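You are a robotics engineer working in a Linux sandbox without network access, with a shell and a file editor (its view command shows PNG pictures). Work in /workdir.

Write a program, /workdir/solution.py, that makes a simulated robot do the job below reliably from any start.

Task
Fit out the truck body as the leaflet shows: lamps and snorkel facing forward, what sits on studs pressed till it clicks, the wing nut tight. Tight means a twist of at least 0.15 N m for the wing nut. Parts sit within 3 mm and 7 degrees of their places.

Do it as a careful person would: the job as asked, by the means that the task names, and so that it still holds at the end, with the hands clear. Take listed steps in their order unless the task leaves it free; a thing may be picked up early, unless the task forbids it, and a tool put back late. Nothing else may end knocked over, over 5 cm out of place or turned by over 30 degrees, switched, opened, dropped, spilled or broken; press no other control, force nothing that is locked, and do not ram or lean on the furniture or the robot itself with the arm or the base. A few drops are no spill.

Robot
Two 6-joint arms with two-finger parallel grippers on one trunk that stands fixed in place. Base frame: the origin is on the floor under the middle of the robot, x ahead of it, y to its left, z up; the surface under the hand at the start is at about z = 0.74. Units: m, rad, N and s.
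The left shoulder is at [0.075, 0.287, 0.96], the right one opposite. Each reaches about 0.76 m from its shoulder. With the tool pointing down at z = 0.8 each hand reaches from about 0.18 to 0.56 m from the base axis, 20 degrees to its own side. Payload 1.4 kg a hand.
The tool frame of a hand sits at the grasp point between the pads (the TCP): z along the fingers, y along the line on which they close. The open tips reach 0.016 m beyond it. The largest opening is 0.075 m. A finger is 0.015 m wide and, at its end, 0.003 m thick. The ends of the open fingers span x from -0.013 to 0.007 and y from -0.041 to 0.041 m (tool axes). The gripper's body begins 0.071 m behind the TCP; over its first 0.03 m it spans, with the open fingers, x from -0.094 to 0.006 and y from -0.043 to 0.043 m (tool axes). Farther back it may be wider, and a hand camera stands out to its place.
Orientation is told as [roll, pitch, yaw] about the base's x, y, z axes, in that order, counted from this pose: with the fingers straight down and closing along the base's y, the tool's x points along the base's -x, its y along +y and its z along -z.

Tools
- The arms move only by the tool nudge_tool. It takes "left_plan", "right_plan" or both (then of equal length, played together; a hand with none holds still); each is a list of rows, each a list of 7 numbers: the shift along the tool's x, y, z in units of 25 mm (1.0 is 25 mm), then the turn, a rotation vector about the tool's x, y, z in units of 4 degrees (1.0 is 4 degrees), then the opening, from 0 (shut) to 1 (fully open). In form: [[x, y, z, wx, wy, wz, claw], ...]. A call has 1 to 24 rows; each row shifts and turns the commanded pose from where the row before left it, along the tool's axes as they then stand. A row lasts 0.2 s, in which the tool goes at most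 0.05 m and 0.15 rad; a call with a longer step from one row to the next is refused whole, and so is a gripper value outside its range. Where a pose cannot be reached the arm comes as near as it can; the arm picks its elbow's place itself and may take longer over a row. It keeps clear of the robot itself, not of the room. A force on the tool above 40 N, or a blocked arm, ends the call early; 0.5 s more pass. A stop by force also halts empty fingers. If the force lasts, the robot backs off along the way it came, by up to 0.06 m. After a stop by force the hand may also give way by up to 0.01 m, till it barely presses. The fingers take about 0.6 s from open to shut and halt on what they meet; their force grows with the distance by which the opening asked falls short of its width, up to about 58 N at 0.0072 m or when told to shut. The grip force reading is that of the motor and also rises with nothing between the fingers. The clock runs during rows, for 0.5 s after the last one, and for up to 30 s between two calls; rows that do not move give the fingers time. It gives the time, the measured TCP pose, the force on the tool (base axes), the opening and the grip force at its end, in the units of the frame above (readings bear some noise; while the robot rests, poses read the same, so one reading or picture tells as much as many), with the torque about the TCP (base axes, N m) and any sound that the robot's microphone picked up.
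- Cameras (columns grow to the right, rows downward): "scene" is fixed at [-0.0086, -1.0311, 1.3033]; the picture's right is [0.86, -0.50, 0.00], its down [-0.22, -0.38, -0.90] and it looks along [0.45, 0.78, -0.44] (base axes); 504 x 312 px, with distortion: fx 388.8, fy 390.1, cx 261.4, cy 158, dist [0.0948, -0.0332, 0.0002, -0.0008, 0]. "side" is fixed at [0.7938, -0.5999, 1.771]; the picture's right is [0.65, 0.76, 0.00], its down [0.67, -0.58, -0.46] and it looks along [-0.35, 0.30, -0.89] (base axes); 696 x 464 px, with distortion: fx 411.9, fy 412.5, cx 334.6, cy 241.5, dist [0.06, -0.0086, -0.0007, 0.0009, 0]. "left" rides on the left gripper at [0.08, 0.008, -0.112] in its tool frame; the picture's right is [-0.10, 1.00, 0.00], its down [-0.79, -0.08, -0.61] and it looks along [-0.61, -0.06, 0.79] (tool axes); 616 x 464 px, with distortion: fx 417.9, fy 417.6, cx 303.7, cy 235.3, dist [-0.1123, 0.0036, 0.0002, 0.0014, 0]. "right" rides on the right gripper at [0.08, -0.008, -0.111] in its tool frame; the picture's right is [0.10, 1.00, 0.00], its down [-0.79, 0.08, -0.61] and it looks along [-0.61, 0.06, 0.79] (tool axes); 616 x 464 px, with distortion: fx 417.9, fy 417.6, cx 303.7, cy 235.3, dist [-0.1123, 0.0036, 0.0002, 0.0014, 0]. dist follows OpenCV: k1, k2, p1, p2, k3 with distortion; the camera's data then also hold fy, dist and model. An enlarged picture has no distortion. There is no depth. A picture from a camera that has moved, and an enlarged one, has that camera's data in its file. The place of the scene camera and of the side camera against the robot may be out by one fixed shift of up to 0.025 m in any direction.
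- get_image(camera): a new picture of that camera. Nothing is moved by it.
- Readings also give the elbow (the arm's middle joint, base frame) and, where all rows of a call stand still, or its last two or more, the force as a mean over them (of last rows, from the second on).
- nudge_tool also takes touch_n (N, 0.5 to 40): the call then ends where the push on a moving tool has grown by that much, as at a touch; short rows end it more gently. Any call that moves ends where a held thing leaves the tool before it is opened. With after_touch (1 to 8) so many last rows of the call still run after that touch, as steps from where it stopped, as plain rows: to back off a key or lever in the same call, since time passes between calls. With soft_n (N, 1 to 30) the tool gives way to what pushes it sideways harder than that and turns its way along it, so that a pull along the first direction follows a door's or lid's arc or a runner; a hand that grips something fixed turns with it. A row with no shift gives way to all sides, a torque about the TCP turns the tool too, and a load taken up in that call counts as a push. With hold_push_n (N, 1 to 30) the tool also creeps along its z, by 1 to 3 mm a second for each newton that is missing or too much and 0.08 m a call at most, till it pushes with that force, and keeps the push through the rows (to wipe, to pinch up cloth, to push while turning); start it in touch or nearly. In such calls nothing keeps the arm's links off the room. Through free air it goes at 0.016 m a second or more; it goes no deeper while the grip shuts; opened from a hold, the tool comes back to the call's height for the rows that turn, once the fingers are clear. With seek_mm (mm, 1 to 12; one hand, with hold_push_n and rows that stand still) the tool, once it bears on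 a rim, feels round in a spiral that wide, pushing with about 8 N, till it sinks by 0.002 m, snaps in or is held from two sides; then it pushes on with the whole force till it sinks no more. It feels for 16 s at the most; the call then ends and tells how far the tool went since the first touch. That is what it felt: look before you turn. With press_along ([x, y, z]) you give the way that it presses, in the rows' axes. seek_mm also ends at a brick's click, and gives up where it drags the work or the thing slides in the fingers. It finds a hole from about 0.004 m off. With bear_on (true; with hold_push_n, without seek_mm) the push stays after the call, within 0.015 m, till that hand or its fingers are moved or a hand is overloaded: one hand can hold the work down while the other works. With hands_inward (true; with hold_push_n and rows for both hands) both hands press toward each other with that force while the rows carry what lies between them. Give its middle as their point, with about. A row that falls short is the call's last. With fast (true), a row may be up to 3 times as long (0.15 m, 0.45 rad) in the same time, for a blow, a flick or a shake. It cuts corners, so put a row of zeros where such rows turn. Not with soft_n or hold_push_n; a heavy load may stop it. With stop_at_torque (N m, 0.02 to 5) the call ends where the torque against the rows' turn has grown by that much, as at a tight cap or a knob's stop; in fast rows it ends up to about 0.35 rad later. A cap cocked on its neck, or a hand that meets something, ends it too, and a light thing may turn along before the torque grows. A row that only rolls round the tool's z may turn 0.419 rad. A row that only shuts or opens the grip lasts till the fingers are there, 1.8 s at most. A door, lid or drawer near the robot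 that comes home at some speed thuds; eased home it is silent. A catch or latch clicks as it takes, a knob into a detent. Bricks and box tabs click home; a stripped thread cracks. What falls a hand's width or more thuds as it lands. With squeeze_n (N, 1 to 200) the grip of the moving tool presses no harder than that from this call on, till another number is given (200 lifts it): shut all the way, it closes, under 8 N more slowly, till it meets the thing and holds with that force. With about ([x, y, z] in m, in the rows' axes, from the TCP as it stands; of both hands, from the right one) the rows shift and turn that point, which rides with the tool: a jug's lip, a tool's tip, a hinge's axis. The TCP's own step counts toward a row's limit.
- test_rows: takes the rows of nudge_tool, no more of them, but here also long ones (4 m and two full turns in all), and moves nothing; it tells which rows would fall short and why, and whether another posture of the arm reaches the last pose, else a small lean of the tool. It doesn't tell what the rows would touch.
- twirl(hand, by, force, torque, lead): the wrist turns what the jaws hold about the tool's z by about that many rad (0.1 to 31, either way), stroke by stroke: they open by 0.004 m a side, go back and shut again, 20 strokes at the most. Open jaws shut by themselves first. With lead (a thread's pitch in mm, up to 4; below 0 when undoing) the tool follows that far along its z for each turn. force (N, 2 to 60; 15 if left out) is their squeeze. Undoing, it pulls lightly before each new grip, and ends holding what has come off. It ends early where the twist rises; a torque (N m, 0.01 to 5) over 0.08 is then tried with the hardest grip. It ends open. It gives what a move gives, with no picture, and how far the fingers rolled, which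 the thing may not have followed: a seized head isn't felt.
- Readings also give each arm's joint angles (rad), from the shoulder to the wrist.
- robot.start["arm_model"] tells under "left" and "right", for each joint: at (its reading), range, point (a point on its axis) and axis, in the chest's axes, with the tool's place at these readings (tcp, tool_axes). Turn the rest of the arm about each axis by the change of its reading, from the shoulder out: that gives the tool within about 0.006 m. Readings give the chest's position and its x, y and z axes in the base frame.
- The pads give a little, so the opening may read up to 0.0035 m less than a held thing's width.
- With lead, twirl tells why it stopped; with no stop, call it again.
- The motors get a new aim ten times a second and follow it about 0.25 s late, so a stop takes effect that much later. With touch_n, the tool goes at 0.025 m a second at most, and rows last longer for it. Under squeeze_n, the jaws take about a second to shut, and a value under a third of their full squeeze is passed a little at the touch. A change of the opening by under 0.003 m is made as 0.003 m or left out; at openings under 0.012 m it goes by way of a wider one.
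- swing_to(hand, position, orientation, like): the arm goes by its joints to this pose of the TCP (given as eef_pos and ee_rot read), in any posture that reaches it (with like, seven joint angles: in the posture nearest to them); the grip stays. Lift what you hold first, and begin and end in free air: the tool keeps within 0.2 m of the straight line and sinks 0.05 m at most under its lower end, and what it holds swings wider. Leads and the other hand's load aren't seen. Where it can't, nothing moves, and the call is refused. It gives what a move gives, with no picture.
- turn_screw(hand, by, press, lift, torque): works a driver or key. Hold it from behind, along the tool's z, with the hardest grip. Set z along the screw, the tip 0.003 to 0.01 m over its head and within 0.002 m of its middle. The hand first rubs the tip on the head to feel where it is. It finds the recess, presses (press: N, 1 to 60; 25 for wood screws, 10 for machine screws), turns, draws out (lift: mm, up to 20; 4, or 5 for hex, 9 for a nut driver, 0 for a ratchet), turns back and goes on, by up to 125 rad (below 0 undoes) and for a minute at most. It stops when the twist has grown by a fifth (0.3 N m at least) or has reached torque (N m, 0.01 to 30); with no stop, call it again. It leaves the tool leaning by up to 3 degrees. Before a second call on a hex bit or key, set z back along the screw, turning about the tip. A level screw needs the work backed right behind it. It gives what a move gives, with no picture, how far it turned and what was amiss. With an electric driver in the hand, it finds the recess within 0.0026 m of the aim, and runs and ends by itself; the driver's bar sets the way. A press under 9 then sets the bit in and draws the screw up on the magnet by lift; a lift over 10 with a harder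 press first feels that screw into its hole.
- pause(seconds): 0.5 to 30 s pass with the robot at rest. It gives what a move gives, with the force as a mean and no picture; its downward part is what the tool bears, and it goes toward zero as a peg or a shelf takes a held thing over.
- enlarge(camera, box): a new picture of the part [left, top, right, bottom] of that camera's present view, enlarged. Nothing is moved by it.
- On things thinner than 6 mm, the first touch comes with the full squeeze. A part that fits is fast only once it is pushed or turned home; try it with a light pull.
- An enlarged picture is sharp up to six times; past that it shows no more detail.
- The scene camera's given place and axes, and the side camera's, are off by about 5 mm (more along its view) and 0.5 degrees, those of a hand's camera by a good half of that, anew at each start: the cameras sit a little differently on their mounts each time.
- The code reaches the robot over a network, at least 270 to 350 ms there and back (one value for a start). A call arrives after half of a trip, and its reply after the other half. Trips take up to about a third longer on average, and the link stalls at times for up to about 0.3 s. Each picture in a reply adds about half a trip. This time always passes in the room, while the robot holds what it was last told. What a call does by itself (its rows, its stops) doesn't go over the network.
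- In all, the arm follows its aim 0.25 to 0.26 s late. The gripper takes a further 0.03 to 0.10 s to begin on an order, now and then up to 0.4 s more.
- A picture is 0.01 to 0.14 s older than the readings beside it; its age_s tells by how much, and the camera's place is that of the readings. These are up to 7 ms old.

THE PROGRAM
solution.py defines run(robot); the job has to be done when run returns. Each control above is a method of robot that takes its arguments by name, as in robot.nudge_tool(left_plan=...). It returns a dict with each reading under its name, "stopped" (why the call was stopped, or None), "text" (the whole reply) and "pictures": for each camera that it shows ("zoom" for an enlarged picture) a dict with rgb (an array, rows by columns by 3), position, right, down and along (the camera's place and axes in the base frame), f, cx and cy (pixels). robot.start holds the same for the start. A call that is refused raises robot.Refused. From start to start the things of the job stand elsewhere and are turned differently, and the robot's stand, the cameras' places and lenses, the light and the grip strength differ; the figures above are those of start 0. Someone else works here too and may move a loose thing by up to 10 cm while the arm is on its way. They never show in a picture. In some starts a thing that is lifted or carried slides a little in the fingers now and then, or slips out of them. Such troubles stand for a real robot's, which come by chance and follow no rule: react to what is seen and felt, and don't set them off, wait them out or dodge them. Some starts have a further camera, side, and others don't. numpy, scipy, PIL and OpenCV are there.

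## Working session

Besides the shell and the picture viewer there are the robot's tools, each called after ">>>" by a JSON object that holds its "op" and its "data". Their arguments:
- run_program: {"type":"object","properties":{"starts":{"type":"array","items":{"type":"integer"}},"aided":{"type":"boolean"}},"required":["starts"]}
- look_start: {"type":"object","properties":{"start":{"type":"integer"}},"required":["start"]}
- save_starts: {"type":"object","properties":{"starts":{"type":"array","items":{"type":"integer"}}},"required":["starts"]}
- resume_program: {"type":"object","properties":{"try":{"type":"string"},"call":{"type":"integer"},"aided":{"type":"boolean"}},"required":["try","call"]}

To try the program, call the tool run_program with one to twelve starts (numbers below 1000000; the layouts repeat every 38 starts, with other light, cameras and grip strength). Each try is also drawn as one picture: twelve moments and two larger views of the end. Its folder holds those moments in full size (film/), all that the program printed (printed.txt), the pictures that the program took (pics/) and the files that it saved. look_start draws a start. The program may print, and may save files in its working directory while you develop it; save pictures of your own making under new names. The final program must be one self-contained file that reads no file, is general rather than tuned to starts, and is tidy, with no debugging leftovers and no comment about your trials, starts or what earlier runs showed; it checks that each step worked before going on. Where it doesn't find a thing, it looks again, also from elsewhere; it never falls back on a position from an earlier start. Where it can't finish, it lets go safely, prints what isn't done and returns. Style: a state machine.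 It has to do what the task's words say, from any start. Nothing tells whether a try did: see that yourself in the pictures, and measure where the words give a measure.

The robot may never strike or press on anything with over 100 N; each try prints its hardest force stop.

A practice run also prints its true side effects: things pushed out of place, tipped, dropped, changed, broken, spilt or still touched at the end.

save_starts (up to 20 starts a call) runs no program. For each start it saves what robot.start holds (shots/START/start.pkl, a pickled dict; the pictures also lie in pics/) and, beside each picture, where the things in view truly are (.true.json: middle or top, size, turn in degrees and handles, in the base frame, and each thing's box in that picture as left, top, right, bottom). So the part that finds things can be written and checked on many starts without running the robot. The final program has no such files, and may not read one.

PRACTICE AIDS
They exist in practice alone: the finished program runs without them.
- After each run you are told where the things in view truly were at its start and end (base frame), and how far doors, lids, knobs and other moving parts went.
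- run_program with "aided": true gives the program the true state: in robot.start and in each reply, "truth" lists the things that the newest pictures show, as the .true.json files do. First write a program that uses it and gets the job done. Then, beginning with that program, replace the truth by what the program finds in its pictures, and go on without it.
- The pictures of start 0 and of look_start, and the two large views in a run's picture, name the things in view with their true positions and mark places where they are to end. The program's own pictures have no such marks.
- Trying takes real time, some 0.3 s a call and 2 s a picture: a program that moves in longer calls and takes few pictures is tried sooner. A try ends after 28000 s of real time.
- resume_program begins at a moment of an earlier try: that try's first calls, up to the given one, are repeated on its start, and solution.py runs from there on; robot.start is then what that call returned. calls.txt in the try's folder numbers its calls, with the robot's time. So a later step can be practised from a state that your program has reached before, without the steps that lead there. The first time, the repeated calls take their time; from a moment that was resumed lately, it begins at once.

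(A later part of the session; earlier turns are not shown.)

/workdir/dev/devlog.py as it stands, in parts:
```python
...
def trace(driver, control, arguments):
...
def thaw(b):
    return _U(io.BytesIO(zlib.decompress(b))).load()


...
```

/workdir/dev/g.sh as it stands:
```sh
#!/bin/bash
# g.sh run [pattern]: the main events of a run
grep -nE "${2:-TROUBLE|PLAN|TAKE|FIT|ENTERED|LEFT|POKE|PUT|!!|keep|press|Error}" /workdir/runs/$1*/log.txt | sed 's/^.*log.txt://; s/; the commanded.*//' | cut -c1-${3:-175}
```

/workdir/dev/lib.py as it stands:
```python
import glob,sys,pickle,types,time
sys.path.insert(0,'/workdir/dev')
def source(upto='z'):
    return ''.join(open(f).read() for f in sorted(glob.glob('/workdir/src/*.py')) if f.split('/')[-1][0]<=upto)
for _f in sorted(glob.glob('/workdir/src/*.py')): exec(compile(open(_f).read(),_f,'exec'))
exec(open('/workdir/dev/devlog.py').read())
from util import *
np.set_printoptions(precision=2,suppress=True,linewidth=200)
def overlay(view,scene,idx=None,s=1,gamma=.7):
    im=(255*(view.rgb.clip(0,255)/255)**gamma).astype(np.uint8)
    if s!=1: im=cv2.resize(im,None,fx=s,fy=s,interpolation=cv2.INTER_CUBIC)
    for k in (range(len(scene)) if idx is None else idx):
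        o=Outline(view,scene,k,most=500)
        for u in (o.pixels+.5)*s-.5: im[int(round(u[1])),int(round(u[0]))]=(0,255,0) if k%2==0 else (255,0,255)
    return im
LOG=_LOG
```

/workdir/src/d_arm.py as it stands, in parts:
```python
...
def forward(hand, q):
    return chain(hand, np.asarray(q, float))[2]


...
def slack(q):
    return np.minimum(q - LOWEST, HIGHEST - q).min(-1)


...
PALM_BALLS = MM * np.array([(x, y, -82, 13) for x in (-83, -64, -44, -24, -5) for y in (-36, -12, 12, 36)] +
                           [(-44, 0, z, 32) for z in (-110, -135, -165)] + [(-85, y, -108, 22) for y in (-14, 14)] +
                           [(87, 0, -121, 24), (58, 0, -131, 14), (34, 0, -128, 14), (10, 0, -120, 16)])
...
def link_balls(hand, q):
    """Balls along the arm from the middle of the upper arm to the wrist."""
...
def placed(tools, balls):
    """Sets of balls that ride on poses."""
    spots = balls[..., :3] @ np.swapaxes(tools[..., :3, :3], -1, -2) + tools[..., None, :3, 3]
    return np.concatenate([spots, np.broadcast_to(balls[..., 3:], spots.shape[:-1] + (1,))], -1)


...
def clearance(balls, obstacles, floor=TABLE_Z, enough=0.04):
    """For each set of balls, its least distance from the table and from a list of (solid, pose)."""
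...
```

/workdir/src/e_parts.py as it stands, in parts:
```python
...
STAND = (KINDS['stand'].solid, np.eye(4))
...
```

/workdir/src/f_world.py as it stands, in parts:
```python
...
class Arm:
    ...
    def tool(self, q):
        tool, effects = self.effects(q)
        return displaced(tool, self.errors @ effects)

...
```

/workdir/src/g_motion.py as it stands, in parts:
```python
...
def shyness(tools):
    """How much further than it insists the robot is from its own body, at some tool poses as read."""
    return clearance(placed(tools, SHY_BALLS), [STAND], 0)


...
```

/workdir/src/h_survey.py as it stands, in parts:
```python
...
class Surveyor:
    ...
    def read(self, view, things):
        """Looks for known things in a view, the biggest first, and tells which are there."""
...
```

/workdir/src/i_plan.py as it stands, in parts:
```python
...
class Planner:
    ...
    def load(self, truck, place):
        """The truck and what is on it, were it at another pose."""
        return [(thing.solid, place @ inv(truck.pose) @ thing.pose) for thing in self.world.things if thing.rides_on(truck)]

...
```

```bash
cd /workdir; cat > tmp/t.py <<'EOF'
exec(open('/workdir/dev/lib.py').read())
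def show(run,t0,t1,h):
    T=pickle.load(open(f'/workdir/runs/{run}/trace.pkl','rb'))
    print(run)
    for e in T:
        if t0<=e['t']<=t1:
            q,aim,_,F,w=e[h];print(f"{e['t']:.1f}",e['control'][:5],'read',forward(h,q)[:3,3]*1000,'aim-read',(forward(h,aim)-forward(h,q))[:3,3]*1000,'F',F,f'w {w*1e3:.1f} shy {shyness(forward(h,q)[None])[0]*1e3:.0f}')
show('045_start13',640,656,'right');show('045_start13',676,686,'right');show('045_start7',724,740,'left');show('045_start0',284,303,'left')
EOF
export OMP_NUM_THREADS=1; python tmp/t.py; grep -n "^ *6[45][0-9]\.\|^ *68[0-9]\." runs/045_start13/log.txt | grep -- "->" ; grep -n "^ *73[0-9]\." runs/045_start7/log.txt | grep -- "->"; grep  "^ *\(29[0-9]\|34[0-9]\)\." runs/045_start0/log.txt | grep -- "->"; cat dev/sh.py; cat runs/045_start13/calls.txt | sed -n 196,199p | cut -c1-300
```

```text
045_start13
642.3 nudge read [ 273.76 -438.78  832.25] aim-read [ -4.31  -3.29 -27.4 ] F [ 0.1 -0.9  0.9] w 44.4 shy 34
646.7 nudge read [ 264.22 -437.96  802.96] aim-read [  1.25  -6.43 -22.05] F [-1.6 -0.7 -0.9] w 44.4 shy 16
649.1 nudge read [ 267.15 -439.58  804.3 ] aim-read [ -1.55  -4.87 -23.06] F [ 0.1 -1.1 -1. ] w 44.4 shy 18
650.8 nudge read [ 266.74 -439.28  803.79] aim-read [ -0.81  -4.81 -22.28] F [ 1.3 -1.2 -1.5] w 44.4 shy 18
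652.4 nudge read [ 266.63 -439.17  803.78] aim-read [ -0.92  -4.94 -22.44] F [-0.2  0.2 -1.3] w 44.4 shy 18
654.1 nudge read [ 265.87 -439.27  803.71] aim-read [ -0.27  -4.94 -22.38] F [-0.8 -0.2 -1.2] w 44.4 shy 18
655.8 nudge read [ 266.69 -439.28  802.96] aim-read [ -1.47  -4.91 -21.68] F [ 0.8 -1.1 -2.3] w 44.4 shy 18
045_start13
676.5 nudge read [ 333.54 -444.32  814.38] aim-read [ -3.17 -13.01 -18.36] F [-4.7  2.3  0.4] w 44.4 shy 40
678.1 nudge read [ 332.68 -446.63  815.8 ] aim-read [ -2.31 -10.69 -19.78] F [ 0.1  0.  -1.5] w 44.4 shy 40
682.0 nudge read [ 325.63 -450.95  795.17] aim-read [  0.96  -7.51 -20.9 ] F [-1.3 -0.1 -1.8] w 44.4 shy 40
684.7 nudge read [ 332.02 -450.05  794.43] aim-read [ -3.51  -7.13 -19.89] F [ 2.6 -1.4 -1.7] w 44.4 shy 40
045_start7
724.4 nudge read [380.56 152.28 804.21] aim-read [-0.66 -2.15  2.02] F [-5.44  2.38  0.92] w 30.9 shy 40
725.5 nudge read [380.57 152.04 804.74] aim-read [-0.67 -1.9   1.49] F [-0.4  0.2 -0.3] w 30.9 shy 40
730.0 nudge read [385.27 153.06 782.48] aim-read [ 0.71 -0.6   0.74] F [1.1 0.4 0.1] w 30.9 shy 40
732.3 nudge read [385.75 155.08 782.3 ] aim-read [ 1.29 -1.11  0.69] F [-1.4  1.1 -0.5] w 30.9 shy 40
734.3 nudge read [387.03 154.83 776.23] aim-read [  0.38  -0.3  -10.29] F [-3.9  1.5  7.4] w 30.9 shy 40
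736.5 nudge read [386.88 154.23 775.98] aim-read [ -0.22  -0.24 -11.78] F [-5.   1.5  9.3] w 30.6 shy 40
738.1 nudge read [386.96 154.4  775.9 ] aim-read [ -0.68  -0.79 -12.74] F [-6.8  2.5 10.6] w 30.6 shy 40
739.7 nudge read [387.07 154.43 775.76] aim-read [ -0.9   -0.56 -13.63] F [-7.6  1.7 10.5] w 30.6 shy 40
045_start0
284.9 nudge read [499.61  19.97 859.72] aim-read [ 2.71 -2.18  1.84] F [ 0.8 -0.4  1.1] w 29.2 shy 40
289.0 nudge read [493.78   4.53 836.65] aim-read [ 2.56 -1.35  6.27] F [-2.3  0.5 -1.2] w 29.2 shy 40
291.4 nudge read [495.18   4.19 842.54] aim-read [ 1.56 -0.74  1.59] F [ 2.6 -1.   0.6] w 29.2 shy 40
293.4 nudge read [495.07  -3.37 834.32] aim-read [-0.15 -1.61 -5.07] F [-5.9  3.   0.6] w 29.2 shy 40
295.9 nudge read [495.79  -3.17 831.3 ] aim-read [-2.12 -2.91 -3.47] F [-1.1  1.5  0.7] w 29.2 shy 40
297.6 nudge read [497.3   -0.01 829.54] aim-read [-3.48 -5.62 -1.22] F [ 5.  -0.3  2. ] w 29.2 shy 40
299.4 nudge read [496.78  -0.25 829.31] aim-read [-3.77 -6.75 -1.78] F [0.9 0.2 0.6] w 29.2 shy 40
301.0 nudge read [497.72   0.52 828.65] aim-read [-4.68 -7.18 -0.99] F [1.3 1.8 1.2] w 29.2 shy 40
302.6 nudge read [497.23   0.4  828.74] aim-read [-5.3  -8.73 -1.02] F [1.2 1.7 0.9] w 29.2 shy 40
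594: 642.3    -> v108_642_right.jpg
596: 642.3    -> v109_642_right.jpg
599: 646.7    -> v110_646_right.jpg
629: 682.0    -> v113_682_right.jpg
667: 730.0    -> v114_730_left.jpg
672: 734.3    -> v115_734_left.jpg
 293.4    -> v053_293_left.jpg
 341.4    -> v059_341_left.jpg
 344.3    -> v060_344_left.jpg
 347.2    -> v061_347_left.jpg
"""sh.py folder first last [cols] [w]: sheet of snaps"""
import sys,glob;sys.path.insert(0,'/workdir/dev')
from util import *
d=sys.argv[1];fs=sorted(glob.glob(d+'/v*.jpg'));num=lambda f:int(f.split('/')[-1][1:].split('_')[0])
want=[]
for p in sys.argv[2].split(','):
    a,_,b=p.partition('-');want+=range(int(a),int(b or a)+1)
fs=[f for k in want for f in fs if num(f)==k]
sheet([cv2.imread(f)[...,::-1] for f in fs],'/workdir/tmp/a.png',int(sys.argv[3]) if sys.argv[3:] else 5,[f.split('/')[-1][1:-4] for f in fs],w=int(sys.argv[4]) if sys.argv[4:] else 380)
196 643.6 s enlarge
197 646.7 s nudge_tool
198 647.1 s enlarge
199 649.1 s nudge_tool
```

```bash
cd /workdir; cat > tmp/t.py <<'EOF'
exec(open('/workdir/dev/lib.py').read())
def show(run,t0,t1,h):
    T=pickle.load(open(f'/workdir/runs/{run}/trace.pkl','rb'))
    print(run)
    for e in T:
        if t0<=e['t']<=t1 and e['hand']==h:
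            q,aim,_,F,w=e[h];print(f"{e['t']:.1f}",e['control'][:5],'read',(forward(h,q)[:3,3]*1000).round(),'aim-read',((forward(h,aim)-forward(h,q))[:3,3]*1000).round(),((aim-q)*1000).round(),'F',F.round(),f'shy {shyness(forward(h,aim)[None])[0]*1e3:.0f} slack {slack(aim):.2f}')
show('045_start13',500,625,'right')
EOF
export OMP_NUM_THREADS=1; python tmp/t.py; dev/g.sh 045_start13 "TROUBLE|FIT|ENTERED|LEFT|POKE|PUT|press|TAKE" 150 | head -20; grep '!!' runs/045_start13/log.txt | grep -v "None \['head pan, tilt: \[[-0-9., ]*\]'\]" | cut -c1-250; rm tmp/a.png; python dev/sh.py runs/045_start0 52,53,58-61 3 420
```

```text
045_start13
500.1 nudge read [ 543. -417.  797.] aim-read [ 5. -1.  9.] [ -0. -18.  -1.  -9.   4.   1.] F [-3.  1. -1.] shy 40 slack 0.41
507.3 nudge read [ 539. -300.  969.] aim-read [-26. 169.  14.] [ 204.  -86.  126.   97.  -96. 2069.] F [-1. -0. -5.] shy 40 slack 0.04
513.0 nudge read [ 526. -128.  980.] aim-read [-13.  -2.   3.] [  2. -12.   1.  55.   2.   0.] F [9. 2. 1.] shy 40 slack 0.04
514.2 nudge read [ 526. -130.  979.] aim-read [-13.  -1.   4.] [  5.  -8. -10.  60.   1.   2.] F [-3. -1. -4.] shy 40 slack 0.04
518.6 nudge read [ 513. -127.  946.] aim-read [-1.  0.  3.] [  2. -12.   9.  -1.   2.   2.] F [-0. -1. -1.] shy 40 slack 0.18
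521.2 nudge read [ 513. -127.  946.] aim-read [-0.  1.  3.] [ 3. -5. -2.  1.  1. -0.] F [-7. -1. -4.] shy 40 slack 0.18
522.8 nudge read [ 514. -128.  946.] aim-read [-1.  1.  2.] [ 2. -6.  2. -1. -2.  1.] F [-2. -0. -2.] shy 40 slack 0.18
524.5 nudge read [ 513. -127.  946.] aim-read [-0.  1.  2.] [ 2. -5.  1. -1.  1.  4.] F [-5. -1. -3.] shy 40 slack 0.18
527.6 nudge read [ 514. -128.  939.] aim-read [  2.  -3. -18.] [  0.  33.   8. -17.  21.  -1.] F [-4. -1.  2.] shy 40 slack 0.20
529.3 nudge read [ 514. -126.  936.] aim-read [ -3.  -2. -18.] [ 1. 32. 10.  1. 12.  5.] F [-5. -2.  2.] shy 40 slack 0.18
530.6 nudge read [ 513. -127.  937.] aim-read [0. 1. 1.] [ 2. -2.  1. -2.  3.  1.] F [-7. -1. -4.] shy 40 slack 0.19
532.1 nudge read [ 514. -127.  937.] aim-read [-0.  1.  1.] [ 3. -3.  3. -3.  2.  1.] F [-5. -1. -2.] shy 40 slack 0.19
534.8 nudge read [ 539. -124.  984.] aim-read [-22.  -5.  -5.] [  1.  13. -22. 115.   2.   1.] F [-9. -2. -6.] shy 40 slack 0.00
537.3 nudge read [ 542. -125.  988.] aim-read [-24.  -5.  -8.] [  3.  10.  -5. 112.   1.   2.] F [-4. -1. -3.] shy 40 slack 0.00
541.6 nudge read [ 437. -116.  959.] aim-read [-1.  1.  2.] [ 3. -3. -3.  5. -0. -2.] F [-2. -1. -2.] shy 40 slack 0.22
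545.1 nudge read [ 436. -115.  935.] aim-read [-0. -1.  1.] [ 2. -9.  8. -4.  8.  5.] F [4. 1. 1.] shy 40 slack 0.22
547.7 nudge read [ 436. -115.  934.] aim-read [ 1. -1.  1.] [-0. -3. -1.  0.  3.  2.] F [2. 0. 0.] shy 40 slack 0.22
550.0 nudge read [ 435. -116.  924.] aim-read [ -4.  -3. -13.] [ 2. 26.  8.  5. 15.  3.] F [0. 1. 3.] shy 40 slack 0.22
552.1 nudge read [ 434. -117.  916.] aim-read [-26. -28. -66.] [  0. 122.  70.  13. 101.   5.] F [-3. -1. 22.] shy 40 slack 0.22
553.7 nudge read [ 435. -116.  922.] aim-read [-1.  0. -6.] [ 3. 13.  1.  1.  3.  1.] F [ 1. -0.  4.] shy 40 slack 0.22
555.0 nudge read [ 435. -116.  922.] aim-read [-0.  0.  1.] [ 2. -4.  2. -1.  3.  2.] F [0. 1. 0.] shy 40 slack 0.22
557.2 nudge read [ 432. -117.  943.] aim-read [3. 1. 5.] [  1.  -7. -10.  -1.   2.   1.] F [ 1. -0. -2.] shy 40 slack 0.22
567.2 nudge read [ 432. -117.  943.] aim-read [2. 1. 5.] [ 0. -7. -9. -1.  3.  2.] F [-2. -1. -2.] shy 40 slack 0.22
573.5 nudge read [ 463. -313. 1116.] aim-read [-156. -124. -306.] [-415.  253.  760. -476.    4. -473.] F [1. 0. 3.] shy 35 slack 0.38
577.4 nudge read [ 312. -438.  816.] aim-read [-5.  1. -6.] [ -2.  13.  14. -12.   1. -15.] F [0. 1. 3.] shy 35 slack 0.38
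579.9 nudge read [ 311. -439.  815.] aim-read [ -0.  -5. -28.] [  -8.  139.   22. -150.    6.  -19.] F [-0.  1.  4.] shy 40 slack 0.37
581.7 nudge read [ 311. -439.  814.] aim-read [ -2.  -6. -27.] [ -16.  141.    6. -117.    6.  -25.] F [0. 0. 3.] shy 40 slack 0.39
582.8 nudge read [ 311. -439.  814.] aim-read [ -2.  -7. -28.] [ -18.  143.    6. -120.    6.  -28.] F [-0.  1.  3.] shy 40 slack 0.39
583.9 nudge read [ 311. -439.  814.] aim-read [ -2.  -8. -28.] [ -20.  145.    6. -122.    6.  -30.] F [-0.  2.  2.] shy 38 slack 0.39
585.0 nudge read [ 311. -439.  814.] aim-read [ -2.  -9. -28.] [ -22.  148.    5. -124.    6.  -33.] F [0. 1. 2.] shy 38 slack 0.39
586.1 nudge read [ 311. -439.  814.] aim-read [ -3.  -9. -29.] [ -24.  150.    5. -128.    6.  -35.] F [-1.  2.  2.] shy 38 slack 0.38
587.3 nudge read [ 312. -439.  837.] aim-read [ -4.  -4. -26.] [-16. 120.  12. -88.   1. -17.] F [ 1. -2. -1.] shy 36 slack 0.38
589.8 nudge read [ 293. -423.  885.] aim-read [  2. -12. -25.] [ -36.  120.   31. -132.   -6.  -18.] F [-0.  1.  0.] shy 40 slack 0.40
604.9 nudge read [ 293. -424.  884.] aim-read [  3. -11. -25.] [ -33.  120.   30. -133.   -6.  -19.] F [0. 1. 0.] shy 40 slack 0.40
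610.1 nudge read [ 385. -423.  826.] aim-read [  4. -10. -22.] [-24.  67.   5. -76.  -0.  -7.] F [ 2. -1. -0.] shy 40 slack 0.99
614.3 nudge read [ 390. -427.  803.] aim-read [  1.  -6. -23.] [-14.  77. -10. -43.   0. -34.] F [ 1.  0. -2.] shy 40 slack 1.06
616.7 nudge read [ 392. -427.  802.] aim-read [  0.  -5. -20.] [-13.  66.  -4. -47.   2. -13.] F [ 1. -1. -1.] shy 40 slack 1.05
618.4 nudge read [ 395. -427.  802.] aim-read [ -2.  -6. -20.] [-14.  62.   1. -42.   2. -30.] F [ 2. -2. -2.] shy 40 slack 1.04
620.0 nudge read [ 394. -428.  801.] aim-read [ -1.  -4. -19.] [-14.  61.  -2. -39.  -7. -17.] F [ 2. -0. -2.] shy 40 slack 1.04
621.7 nudge read [ 393. -426.  801.] aim-read [  0.  -5. -19.] [-13.  59.  -0. -44.  -3. -30.] F [ 1. -0. -2.] shy 40 slack 1.04
623.5 nudge read [ 394. -426.  801.] aim-read [  0.  -5. -19.] [-12.  59.   0. -46.   1. -19.] F [ 4. -1. -4.] shy 40 slack 1.04
341: 390.0 TAKE rack right (0, 76.8, 29.3) [0 1 0] lean 22.40 q [-0.16 1.11 0.90 0.71 1.43 -0.48]
378: 453.2 PUT rack [0.62 -0.44 0.74] lean 22.26
398: 470.9 TAKE rack right (0, 76.8, 29.3) [0 1 0] lean 7.50 q [-0.11 1.10 0.97 1.04 1.71 -1.31]
440: 500.1 FIT rack right lean 5.06 q [0.25 0.74 1.01 1.29 1.50 1.73]
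479: 529.3 ENTERED rack 0
487: 534.8 LEFT rack True False [-0.01 0.22 1.49 -0.19 -0.53 0.36] TRUE [-7.5, -4.3, 0.4] c [0.439, -0.135, 0.907] yaw -90.0 tilt 0 z [0.891, 0.923]
488: 534.8 POKE rack right lean 0.52
512: 552.1   press 24.00 F [-2.90 -0.90 22.40] clicks 1
520: 557.2 LEFT rack True True [-0.39 0.22 1.07 -0.13 -0.04 0.29] TRUE [-7.5, -4.6, -0.2] c [0.439, -0.135, 0.906] yaw -90.0 tilt 0 z [0.89, 0.922]
523: 557.2 TAKE lamp right (2.5, 0, 18.6) [0 1 0] lean 30.07 q [-0.48 0.23 2.64 -0.33 1.60 -0.06]
549: 586.1 TROUBLE fetch the right arm does not get where it should
555: 589.8 TAKE lamp right (2.5, 0, 18.6) [0 1 0] lean 7.34 q [-0.29 0.56 2.00 0.43 1.50 -0.91]
579: 623.5 TROUBLE fetch the right arm does not get where it should
583: 623.5 TAKE lamp right (2.5, 0, 18.6) [0 1 0] lean 7.69 q [-0.34 0.31 2.49 0.31 1.72 -1.41]
611: 655.8 TROUBLE fetch the right arm does not get where it should
615: 655.8 TAKE lamp right (2.5, 0, 18.6) [0 1 0] lean 7.28 q [-0.49 0.65 1.91 0.65 1.59 -0.07]
641: 691.3 TROUBLE fetch the right arm does not get where it should
645: 691.3 TAKE lamp right (2.5, 0, 18.6) [0 0.97 0.26] lean 0.18 q [-0.46 0.50 2.12 0.45 1.59 1.80]
671: 727.5 TROUBLE fetch the right arm does not get where it should
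 552.1   !! nudge_tool None ['head pan, tilt: [-0.29, 1.094]', 'heard: snap']
```

View /workdir/tmp/a.png

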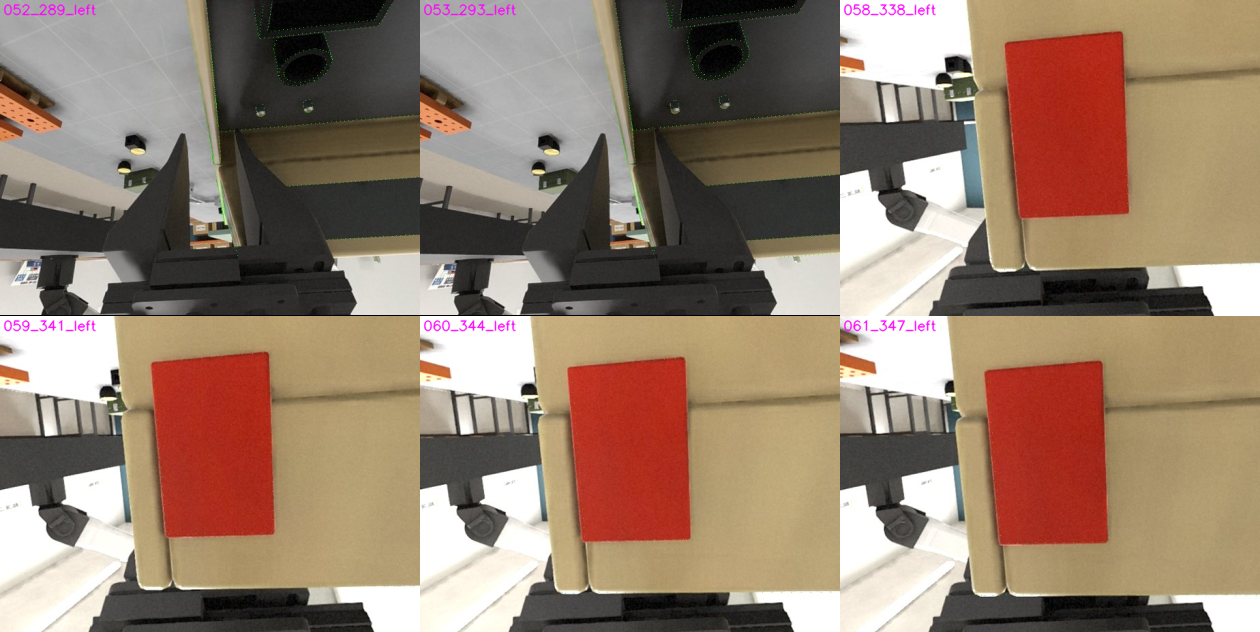

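```bash
cd /workdir; sed -n '365,391p;396,425p;489,517p' runs/045_start7/log.txt | grep -v "grid\|see left [^b]\|bull" | cut -c1-150 ; cat > tmp/t.py <<'EOF'
exec(open('/workdir/dev/lib.py').read())
T=pickle.load(open(f'/workdir/runs/045_start13/trace.pkl','rb'))
q=[e for e in T if abs(e['t']-581.7)<.1][0]['right'][0];t=forward('right',q)
print([round(clearance(placed(t,b[None]),[STAND],0,.2)*1e3) for b in PALM_BALLS[-9:]], clearance(link_balls('right',q)[:,None],[STAND],0,.2)*1e3)
for s in (13,0):
    S=pickle.load(open(f'/workdir/shots/{s}/start.pkl','rb'));print([j['range'] for j in S['arm_model']['right']['joints']] if 'joints' in S['arm_model']['right'] else S['arm_model']['right'])
print([e['right'][0].round(2) for e in T if abs(e['t']-514.2)<.1 or abs(e['t']-537.3)<.1])
EOF
export OMP_NUM_THREADS=1; python tmp/t.py | cut -c1-700; grep -n "def stand" -A9 src/b_shapes.py
```

```text
 458.2 TAKE board left (0, 0, 5) [0 1 0] lean 7.81 q [-0.45 0.65 1.79 0.60 1.69 0.79]
 478.0    see left board  0.86 320.69 3.37 [0.24 -0.32 -0.22 -0.13 0.24 0.33]
 478.0    see left board  0.80 273.56 0.44 [-0.19 0.16 -0.44 -0.19 0.11 -0.02]
 478.0    -> v078_478_left.jpg
 478.0    see left board  0.85 320.52 1.56 [0.09 -0.18 -0.25 -0.08 0.13 0.23]
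 478.0    -> v079_478_left.jpg
 481.9    see left board  0.85 322.61 0.56 [-0.04 0.05 -0.23 -0.05 0.15 0.17]
 481.9    -> v080_481_left.jpg
 484.1     trim 1.92 [0 5 0 0 0 -2] [-0 -0 0 0 0 -0]
 485.7     trim 1.88 [0 5 0 0 0 0] [1 2 -0 1 0 -1]
 485.7   settled 2 1.34
 487.7    see left board  0.85 323.73 0.68 [0.12 -0.13 -0.32 -0.11 0.08 0.17]
 487.7    -> v081_487_left.jpg
 489.8     trim 2.08 [0 2 0 0 6 -16] [0 0 0 -0 7 -15]
 489.8   settled 1 0.93
 491.6   shut 0.00 of 28.00 36.60 [-1.08 0.22 -3.35 0.15 -0.33 -1.02]
 491.6 TROUBLE fetch the fingers missed the board
 496.6 TAKE board left (0, 0, 5) [0 1 0] lean 7.66 q [-0.45 0.65 1.80 0.60 1.69 0.79]
 517.3    see left board wide 0.84 283.04 7.74 [0.87 13.31 -0.23 0.02 0.18 7.63]
 517.3    see left board  0.27 308.70 19.41 [-0.91 -0.35 -0.36 -0.66 -0.13 1.42]
 517.3    -> v082_517_left.jpg
 517.3    see left board  0.84 286.29 0.05 [0.03 -0.02 -0.03 -0.01 0.06 0.05]
 517.3    -> v083_517_left.jpg
 521.3    see left board  0.85 322.36 0.80 [-0.07 0.25 0.13 -0.04 0.14 -0.06]
 521.3    -> v084_521_left.jpg
 523.5     trim 1.84 [0 -1 -2 -2 6 -7] [1 -1 -1 -1 10 -3]
 523.5   settled 1 0.63
 525.5    see left board  0.85 324.32 0.40 [-0.11 0.00 -0.13 -0.01 0.02 0.07]
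 525.5    -> v085_525_left.jpg
 527.7     trim 5.62 [0 13 0 -15 13 7] [1 -0 1 -1 2 1]
 529.3     trim 5.44 [0 12 0 -14 12 6] [1 -0 0 -0 1 1]
 530.9     trim 5.43 [0 13 0 -14 12 6] [-0 0 1 -1 0 2]
 532.5     trim 5.30 [0 12 0 -13 12 5] [1 -0 0 0 1 4]
 534.1     trim 5.29 [0 12 0 -14 12 2] [1 -0 -0 -0 1 -0]
 534.1   settled 5 5.27
 535.7   shut 0.00 of 28.00 39.30 [-0.24 1.61 -4.72 -0.17 -0.56 -0.15]
 535.7 TROUBLE fetch the fingers missed the board
 603.0 TAKE board left (0, 0, 5) [0 1 0] lean 0.23 q [-0.59 0.64 1.84 0.66 1.59 0.65]
 612.1    see left board  0.86 129.40 1.37 [1.20 -0.30 -1.15 0.17 -0.07 0.12]
 612.1    see left board  0.42 318.13 8.78 [-0.77 0.03 -0.29 -0.08 0.13 -0.61]
 612.1    -> v094_612_left.jpg
 612.1    see left board  0.40 318.82 13.18 [-0.82 -0.28 -0.32 -0.11 0.30 -0.50]
 612.1    -> v095_612_left.jpg
 612.1    see left board wide 0.87 315.98 1.92 [-0.80 -4.06 -0.03 0.03 -0.10 -1.04]
 612.1    -> v096_612_left.jpg
 616.5    see left board  0.85 321.62 0.29 [0.12 -0.12 -0.01 -0.17 0.03 0.02]
 616.5    -> v097_616_left.jpg
 618.7     trim 2.26 [0 1 3 3 4 0] [1 1 9 7 9 2]
 620.3     trim 3.07 [0 -1 -3 -6 -4 0] [-1 -4 0 -4 -2 2]
 620.3   settled 2 1.33
 622.3    see left board  0.85 322.45 1.92 [0.03 -0.38 -0.13 0.13 0.08 -0.00]
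 622.3    -> v098_622_left.jpg
 624.5     trim 2.10 [0 0 0 -8 0 0] [-0 1 -1 -9 0 0]
 624.5   settled 1 0.69
 626.3   shut 26.90 of 28.00 53.80 [-0.17 0.28 0.58 -0.14 -0.01 -0.10]
 628.2   !! nudge_tool stopped in row 4 (left hand): the held thing left the tool; the commanded pose is now the measured one ['stopped in row 4 (left
 628.2 TROUBLE fetch the left arm was stopped
[86, 89, 99, 129, 138, -4, 23, 38, 54] [ 67.7  120.5  173.29 135.7  100.43  76.17  70.84  66.91  75.89  88.98 112.55]
{'at': [0.44279, 0.11502, 0.0, 1.51896, 1.50482, 1.55596, 0.43092], 'range': [[-2.58309, 3.01942], [-1.53589, 2.05949], [0.0, 0.0], [0.03491, 3.05433], [-1.53589, 1.53589], [0.03491, 3.10669], [-2.05949, 2.05949]], 'point': [[0.06, -0.3, -0.0409], [0.0781, -0.2914, 0.0], [0.0781, -0.2914, 0.0], [0.1054, -0.2784, 0.2623], [0.3298, -0.172, 0.3067], [0.3657, -0.155, 0.2328], [0.3299, -0.1714, 0.1974]], 'axis': [[0.0, 0.0, 1.0], [-0.4285, 0.9036, 0.0], [0.0, 0.0, 0.0], [-0.4285, 0.9036, 0.0], [-0.4285, 0.9036, 0.0], [-0.9035, -0.4285, -0.0029], [-0.0037, 0.0146, -0.9999]], 'slides': [False, False, False, False, False, False, False], 'tcp': [0.2854, -0.1701, 0.0666], 'tool_axes': [[-0.9999, -0.01
{'at': [0.18413, 0.10594, 0.0, 1.62944, 1.40534, 1.5591, 0.1789], 'range': [[-2.58309, 3.01942], [-1.53589, 2.05949], [0.0, 0.0], [0.03491, 3.05433], [-1.53589, 1.53589], [0.03491, 3.10669], [-2.05949, 2.05949]], 'point': [[0.06, -0.3, -0.0409], [0.0797, -0.2963, 0.0], [0.0797, -0.2963, 0.0], [0.1071, -0.2912, 0.2625], [0.3544, -0.2452, 0.2816], [0.3933, -0.2379, 0.2076], [0.3544, -0.2448, 0.1723]], 'axis': [[0.0, 0.0, 1.0], [-0.1831, 0.9831, 0.0], [0.0, 0.0, 0.0], [-0.1831, 0.9831, 0.0], [-0.1831, 0.9831, 0.0], [-0.9831, -0.1831, -0.0009], [-0.0013, 0.0117, -0.9999]], 'slides': [False, False, False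, False, False, False, False], 'tcp': [0.3102, -0.2435, 0.0414], 'tool_axes': [[-1.0, -0.0052,
[array([0.24, 0.78, 0.77, 1.44, 1.51, 1.73]), array([0.24, 0.82, 0.69, 1.42, 1.49, 1.71])]
210:def stand():
211-    """The robot's own table, mast and shoulders."""
212-    return [(box((-90, 165), (-437, 437), (815, 865)), 'black', 'none'), (disc(45, (860, 1500), at=(-10, 0, 0), sides=8), 'black', 'none')] + \
213-           [(disc(55, (860, 1010), at=(65, side * 300, 0), sides=8), 'black', 'none') for side in SIDES]
```

```bash
cd /workdir; cat > tmp/t.py <<'EOF'
exec(open('/workdir/dev/lib.py').read())
out=[]
for f in sorted(glob.glob('/workdir/runs/04*/trace.pkl')):
    T=pickle.load(open(f,'rb'))
    for e in T:
        q,aim=e[e['hand']][:2]
        if aim[3]>1.42 and np.abs(aim-q)[[0,1,2,4,5]].max()<.03: out.append((round(aim[3]-q[3],3),f.split('/')[3],e['hand'][0],q.round(2)))
out.sort(key=lambda o:o[3][5])
for o in out[::max(1,len(out)//30)]: print(*o)
EOF
export OMP_NUM_THREADS=1; python tmp/t.py; rm tmp/a.png; python dev/sh.py runs/045_start7 81,85,98,99,114,115 3 420
```

```text
0.002 042_start2 r [ 0.91  0.6   1.15  1.42  1.95 -1.8 ]
0.007 042_start2 r [ 0.25  0.61  1.49  1.42  1.07 -1.47]
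-0.004 043_start36 r [-0.31 -0.48  1.82  1.44  1.7  -0.99]
-0.001 045_start21 r [ 0.53  0.61  1.1   1.43  1.58 -0.99]
0.004 042_start14 l [-0.69 -0.73  2.02  1.44  1.73 -0.92]
-0.001 045_start0 r [-0.33  0.13  1.44  1.45  1.62 -0.83]
-0.002 045_start0 r [ 0.2  -0.3   1.56  1.44  1.69 -0.74]
0.006 042_start2 l [ 0.19  0.98  1.41  1.45  1.89 -0.68]
0.0 043_start36 l [-0.52  0.22  1.49  1.42  1.58 -0.5 ]
-0.0 043_start2 l [-0.51  0.22  1.5   1.42  1.58 -0.49]
-0.003 043_start36 l [-0.42 -0.39  2.04  1.45  1.57 -0.02]
-0.001 042_start19 r [-0.78  0.26  1.46  1.45  1.58  0.07]
-0.002 042_start2 r [-0.1  -0.12  1.86  1.45  1.58  0.22]
-0.004 045_start21 l [-0.42 -0.42  1.84  1.45  1.59  0.29]
-0.001 045_start0 r [ 0.58 -0.23  1.66  1.45  1.55  0.4 ]
0.0 042_start2 r [0.53 0.25 1.46 1.43 1.56 0.51]
0.004 045_start7 l [ 0.36 -0.39  2.08  1.42  1.57  0.51]
0.001 043_start19 r [0.54 0.28 1.42 1.43 1.56 0.53]
-0.005 042_start2 l [ 0.09 -0.37  1.83  1.45  1.54  0.58]
-0.007 043_start19 l [ 0.08 -0.41  1.85  1.43  1.56  0.59]
0.007 045_start0 l [0.02 0.52 0.97 1.43 1.56 0.63]
-0.012 045_start7 r [-0.14  0.04  1.38  1.44  1.5   1.02]
0.005 042_start14 r [-0.17  0.61  1.37  1.43  1.66  1.53]
0.0 042_start19 r [-1.21  0.93  1.29  1.43  1.27  1.72]
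0.055 045_start13 r [0.24 0.79 0.76 1.44 1.51 1.73]
-0.0 042_start19 r [-0.35  0.95  1.35  1.43  1.09  1.81]
-0.002 045_start21 r [0.19 0.83 0.74 1.53 1.46 1.82]
0.014 043_start36 r [0.33 0.89 0.77 1.49 1.43 1.94]
0.003 043_start36 r [0.33 0.89 0.78 1.47 1.41 1.94]
-0.007 043_start36 r [0.33 0.92 0.78 1.47 1.41 1.94]
0.004 043_start36 r [0.33 0.91 0.78 1.47 1.41 1.94]
0.003 043_start36 r [0.33 0.91 0.78 1.47 1.41 1.94]
0.003 043_start36 r [0.33 0.91 0.78 1.47 1.41 1.94]
0.003 043_start36 r [0.33 0.91 0.78 1.47 1.41 1.94]
```

View /workdir/tmp/a.png

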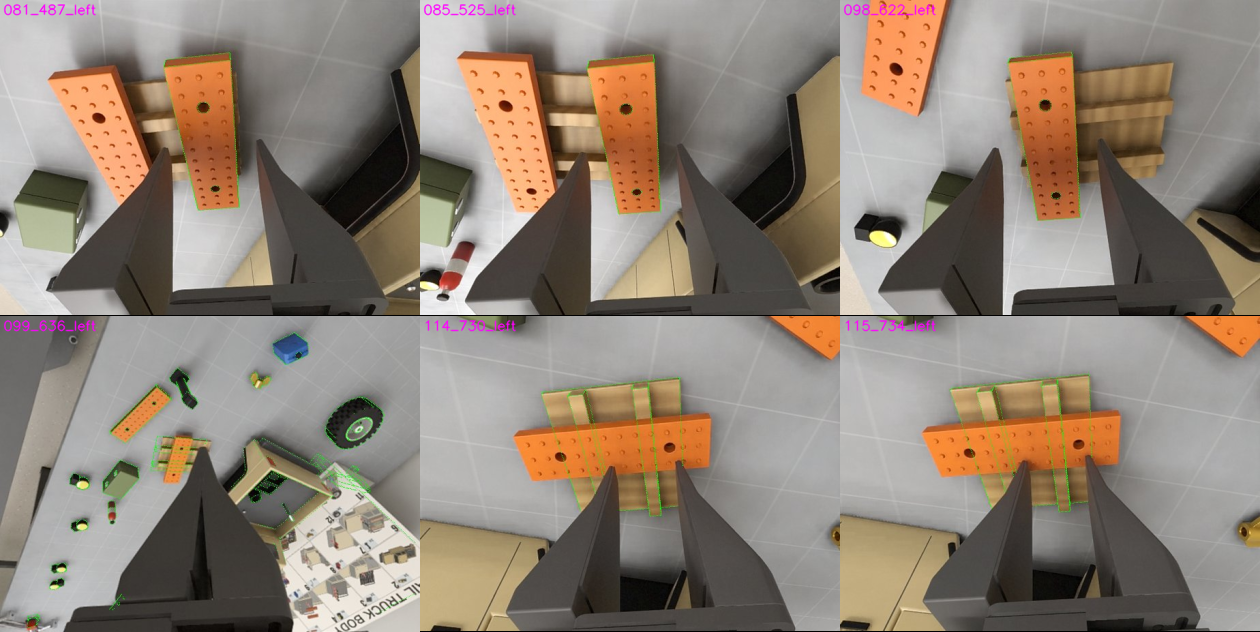

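```bash
cd /workdir; grep -n "def board" -A8 src/b_shapes.py; grep -n "def finger" -A12 src/b_shapes.py; cat > tmp/t.py <<'EOF'
exec(open('/workdir/dev/lib.py').read())
T=pickle.load(open(f'/workdir/runs/045_start7/trace.pkl','rb'))
for e in T:
    if 485<e['t']<492 or 524<e['t']<536 or 621<e['t']<629:
        q,aim,_,F,w=e['left'];print(f"{e['t']:.1f}",(forward('left',q)[:3,3]*1e3).round(1),((forward('left',aim)-forward('left',q))[:3,3]*1e3).round(1),F,round(w*1e3,1))
for f in sorted(glob.glob('/workdir/runs/045_start7/j0167*.z')+glob.glob('/workdir/runs/045_start7/j0185*.z')+glob.glob('/workdir/runs/045_start7/j0254*.z')):
    job,n=thaw(open(f,'rb').read());m=job.move;print(n,m.grasp.tool[:3,3]*1e3,m.grasp.tool[:3,2],job.world.cameras['left'].local[:3,3]*1e3,job.world.cameras['left'].given[:3,3]*1e3)
ims=[cv2.imread(glob.glob(f'/workdir/runs/045_start7/v{k:03d}*')[0])[60:340,120:480] for k in (81,85,98)]
cv2.imwrite('/workdir/tmp/a.png',cv2.resize(np.hstack(ims),None,fx=1.5,fy=1.5,interpolation=cv2.INTER_CUBIC))
EOF
export OMP_NUM_THREADS=1; rm tmp/a.png; python tmp/t.py; grep -h "shut" runs/045_start21/log.txt | cut -c1-100
```

```text
110:def board():
111-    top = 7.6
112-    return [(slab(99.6, 27.8, 0, top), 'orange', 'all')] + \
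113-           [(disc(2.8, (top - -0.0, top + 1 / 20), at=(side * 29.0, 0, 0), sides=12), 'hole', 'outline') for side in SIDES]
114-
115-
116-def pallet():
117-    width, deck = 83.7, 3.6
118-    return [(slab(71.5, width, 0, deck), 'wood', 'outline')] + [(slab(7.6, width, deck, 11.5) + (side * 16.0, 0, 0), 'wood', 'all') for side in SIDES]
194:def finger():
195-    """The finger on the tool's +y side, when shut."""
196-    base, knee, tip, front = -59.9, -8.1, 16.1, 5.6
197-    back_knee, back_tip = -25.0, -6.1
198-    ribs = [((front, 2.8, tip - 1), (back_tip, 2.2, tip)), ((front, 6.4, knee), (back_knee, 5.0, knee)),
199-            ((front, 15.9, -32.2), (-38.8, 8.0, -30.6)), ((front, 26.6, base), (-64.0, 17.3, base))]
200-    pieces = [(np.array([(x, y * outer, z) for x, y, z in lower + upper for outer in (0, 1)]), 'finger', 'outline')
201-              for lower, upper in zip(ribs, ribs[1:])]
202-    return pieces + [(box((-94, front), (0, 21), (-71.0, base)), 'finger', 'none')]
203-
204-
205-def palm():
206-    return [(box((-80, -8), (-48, 48), (-92, -78)), 'finger', 'none'), (box((-80, 5), (-45, 45), (-80, -68)), 'finger', 'none'),
485.7 [403.  149.6 793.3] [-0.1 -0.6 -1.3] [-1.5  0.4 -0.1] 46.2
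487.7 [404.4 147.9 776. ] [-0.6 -0.7 -1. ] [0.7 0.6 0. ] 46.2
489.8 [403.3 146.6 775.8] [-0.2 -0.4 -1. ] [ 1.6  0.1 -0.1] 46.2
491.6 [402.7 146.3 778.8] [ 0.5 -0.1 -4. ] [ 1.13 -0.41  0.55] 0.0
525.5 [415.8 153.  779.8] [ 1.6 -2.7 -4.5] [-3.2  1.5  3.2] 45.9
527.7 [415.7 153.  779.6] [ 1.5 -3.5 -5.4] [-2.5  1.   5. ] 45.9
529.3 [415.9 153.3 779.6] [ 1.4 -4.  -6.3] [-1.3  0.2  4.2] 45.9
530.9 [416.  153.3 779.5] [ 1.4 -4.  -6.9] [-1.7  0.2  5.9] 45.6
532.5 [416.1 153.4 779.4] [ 1.3 -4.4 -7.6] [-2.3  1.   4.2] 45.9
534.1 [416.4 153.8 779.5] [ 1.2 -4.9 -8.4] [-3.9  0.4  5.6] 45.9
535.7 [417.9 152.6 779.5] [-0.3 -3.7 -8.4] [-2.11  0.51  2.05] 0.0
622.3 [358.7 132.1 775.4] [ 2.3 -3.   0.3] [ 1.  -0.4  0.1] 51.7
624.5 [360.6 130.6 774.9] [ 1.1 -1.6  0.7] [-2.1  0.3  0.1] 51.7
626.3 [360.5 130.5 774.9] [ 1.2 -1.5  0.7] [-0.78  0.74  0.01] 26.9
628.2 [359.5 131.7 792. ] [ 2.1 -3.   3.5] [0.2 0.  0.9] 0.0
167 [-1.83  0.   18.88] [ 0.13  0.   -0.99] [  81.52    9.09 -109.  ] [  80.66    7.23 -112.4 ]
185 [-1.83  0.   18.88] [ 0.13  0.   -0.99] [  81.43    9.13 -109.02] [  80.66    7.23 -112.4 ]
254 [ 0.  0. 19.] [ 0.  0. -1.] [  80.67    9.27 -108.35] [  80.66    7.23 -112.4 ]
 535.5   shut 26.70 of 28.00 55.80 [0.26 -0.38 -0.27 -0.17 -0.13 0.21]
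 601.1   shut 18.40 of 20.00 56.10 [-0.71 -0.78 0.03 0.29 0.52 0.45]
 662.9   shut 32.90 of 33.50 55.90 [0.85 -0.30 0.09 0.40 0.38 0.28]
 708.0   shut 18.30 of 20.00 56.30 [0.11 0.75 -0.47 -0.08 -0.16 0.08]
 797.6   shut 0.00 of 28.00 43.00 [0.05 0.28 -1.38 0.06 -0.70 -0.28]
 848.4   shut 26.80 of 28.00 56.10 [1.46 0.46 2.87 -0.37 0.24 -0.18]
 900.5   shut 10.30 of 11.40 56.20 [-0.32 0.37 -0.24 -0.31 0.37 -0.38]
 947.4   shut 6.70 of 7.00 56.30 [-0.49 -0.59 -0.50 -0.05 0.00 0.11]
1014.0   shut 5.00 of 5.00 55.20 [2.92 0.42 -1.73 0.27 0.70 0.26]
1095.0   shut 4.80 of 5.60 56.20 [-0.50 -0.15 -0.27 -0.28 -0.24 -0.81]
1214.6   shut 4.80 of 5.60 55.90 [0.17 -0.41 -0.35 -0.03 -0.14 0.39]
1292.3   shut 18.40 of 20.00 56.40 [1.08 -0.27 -0.32 0.04 -0.35 -0.21]
1363.0   shut 18.40 of 20.00 55.70 [-0.92 1.29 -1.11 0.96 -0.55 -0.13]
1518.6   shut 18.40 of 20.00 56.10 [-0.35 -0.30 -0.19 -0.19 -0.32 0.13]
1580.0   shut 18.30 of 20.00 55.90 [0.44 0.14 -0.50 -0.16 -0.91 -0.38]
1873.0   shut 18.40 of 20.00 56.10 [-1.60 -2.05 -3.10 -0.13 -0.23 0.21]
1941.6   shut 18.40 of 20.00 56.10 [-0.06 -0.37 -0.46 0.46 -0.28 0.03]
2021.1   shut 18.30 of 20.00 56.10 [-0.18 -0.22 -0.46 0.39 -0.05 0.03]
2226.4   shut 26.70 of 28.00 56.30 [0.16 0.42 -0.12 0.14 0.60 -0.16]
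2293.8   shut 26.70 of 28.00 55.90 [-0.72 -0.11 -0.48 -0.05 -0.96 0.02]
2435.4   shut 55.90 of 57.00 56.20 [-0.72 -0.30 -0.65 -1.13 0.83 0.38]
```

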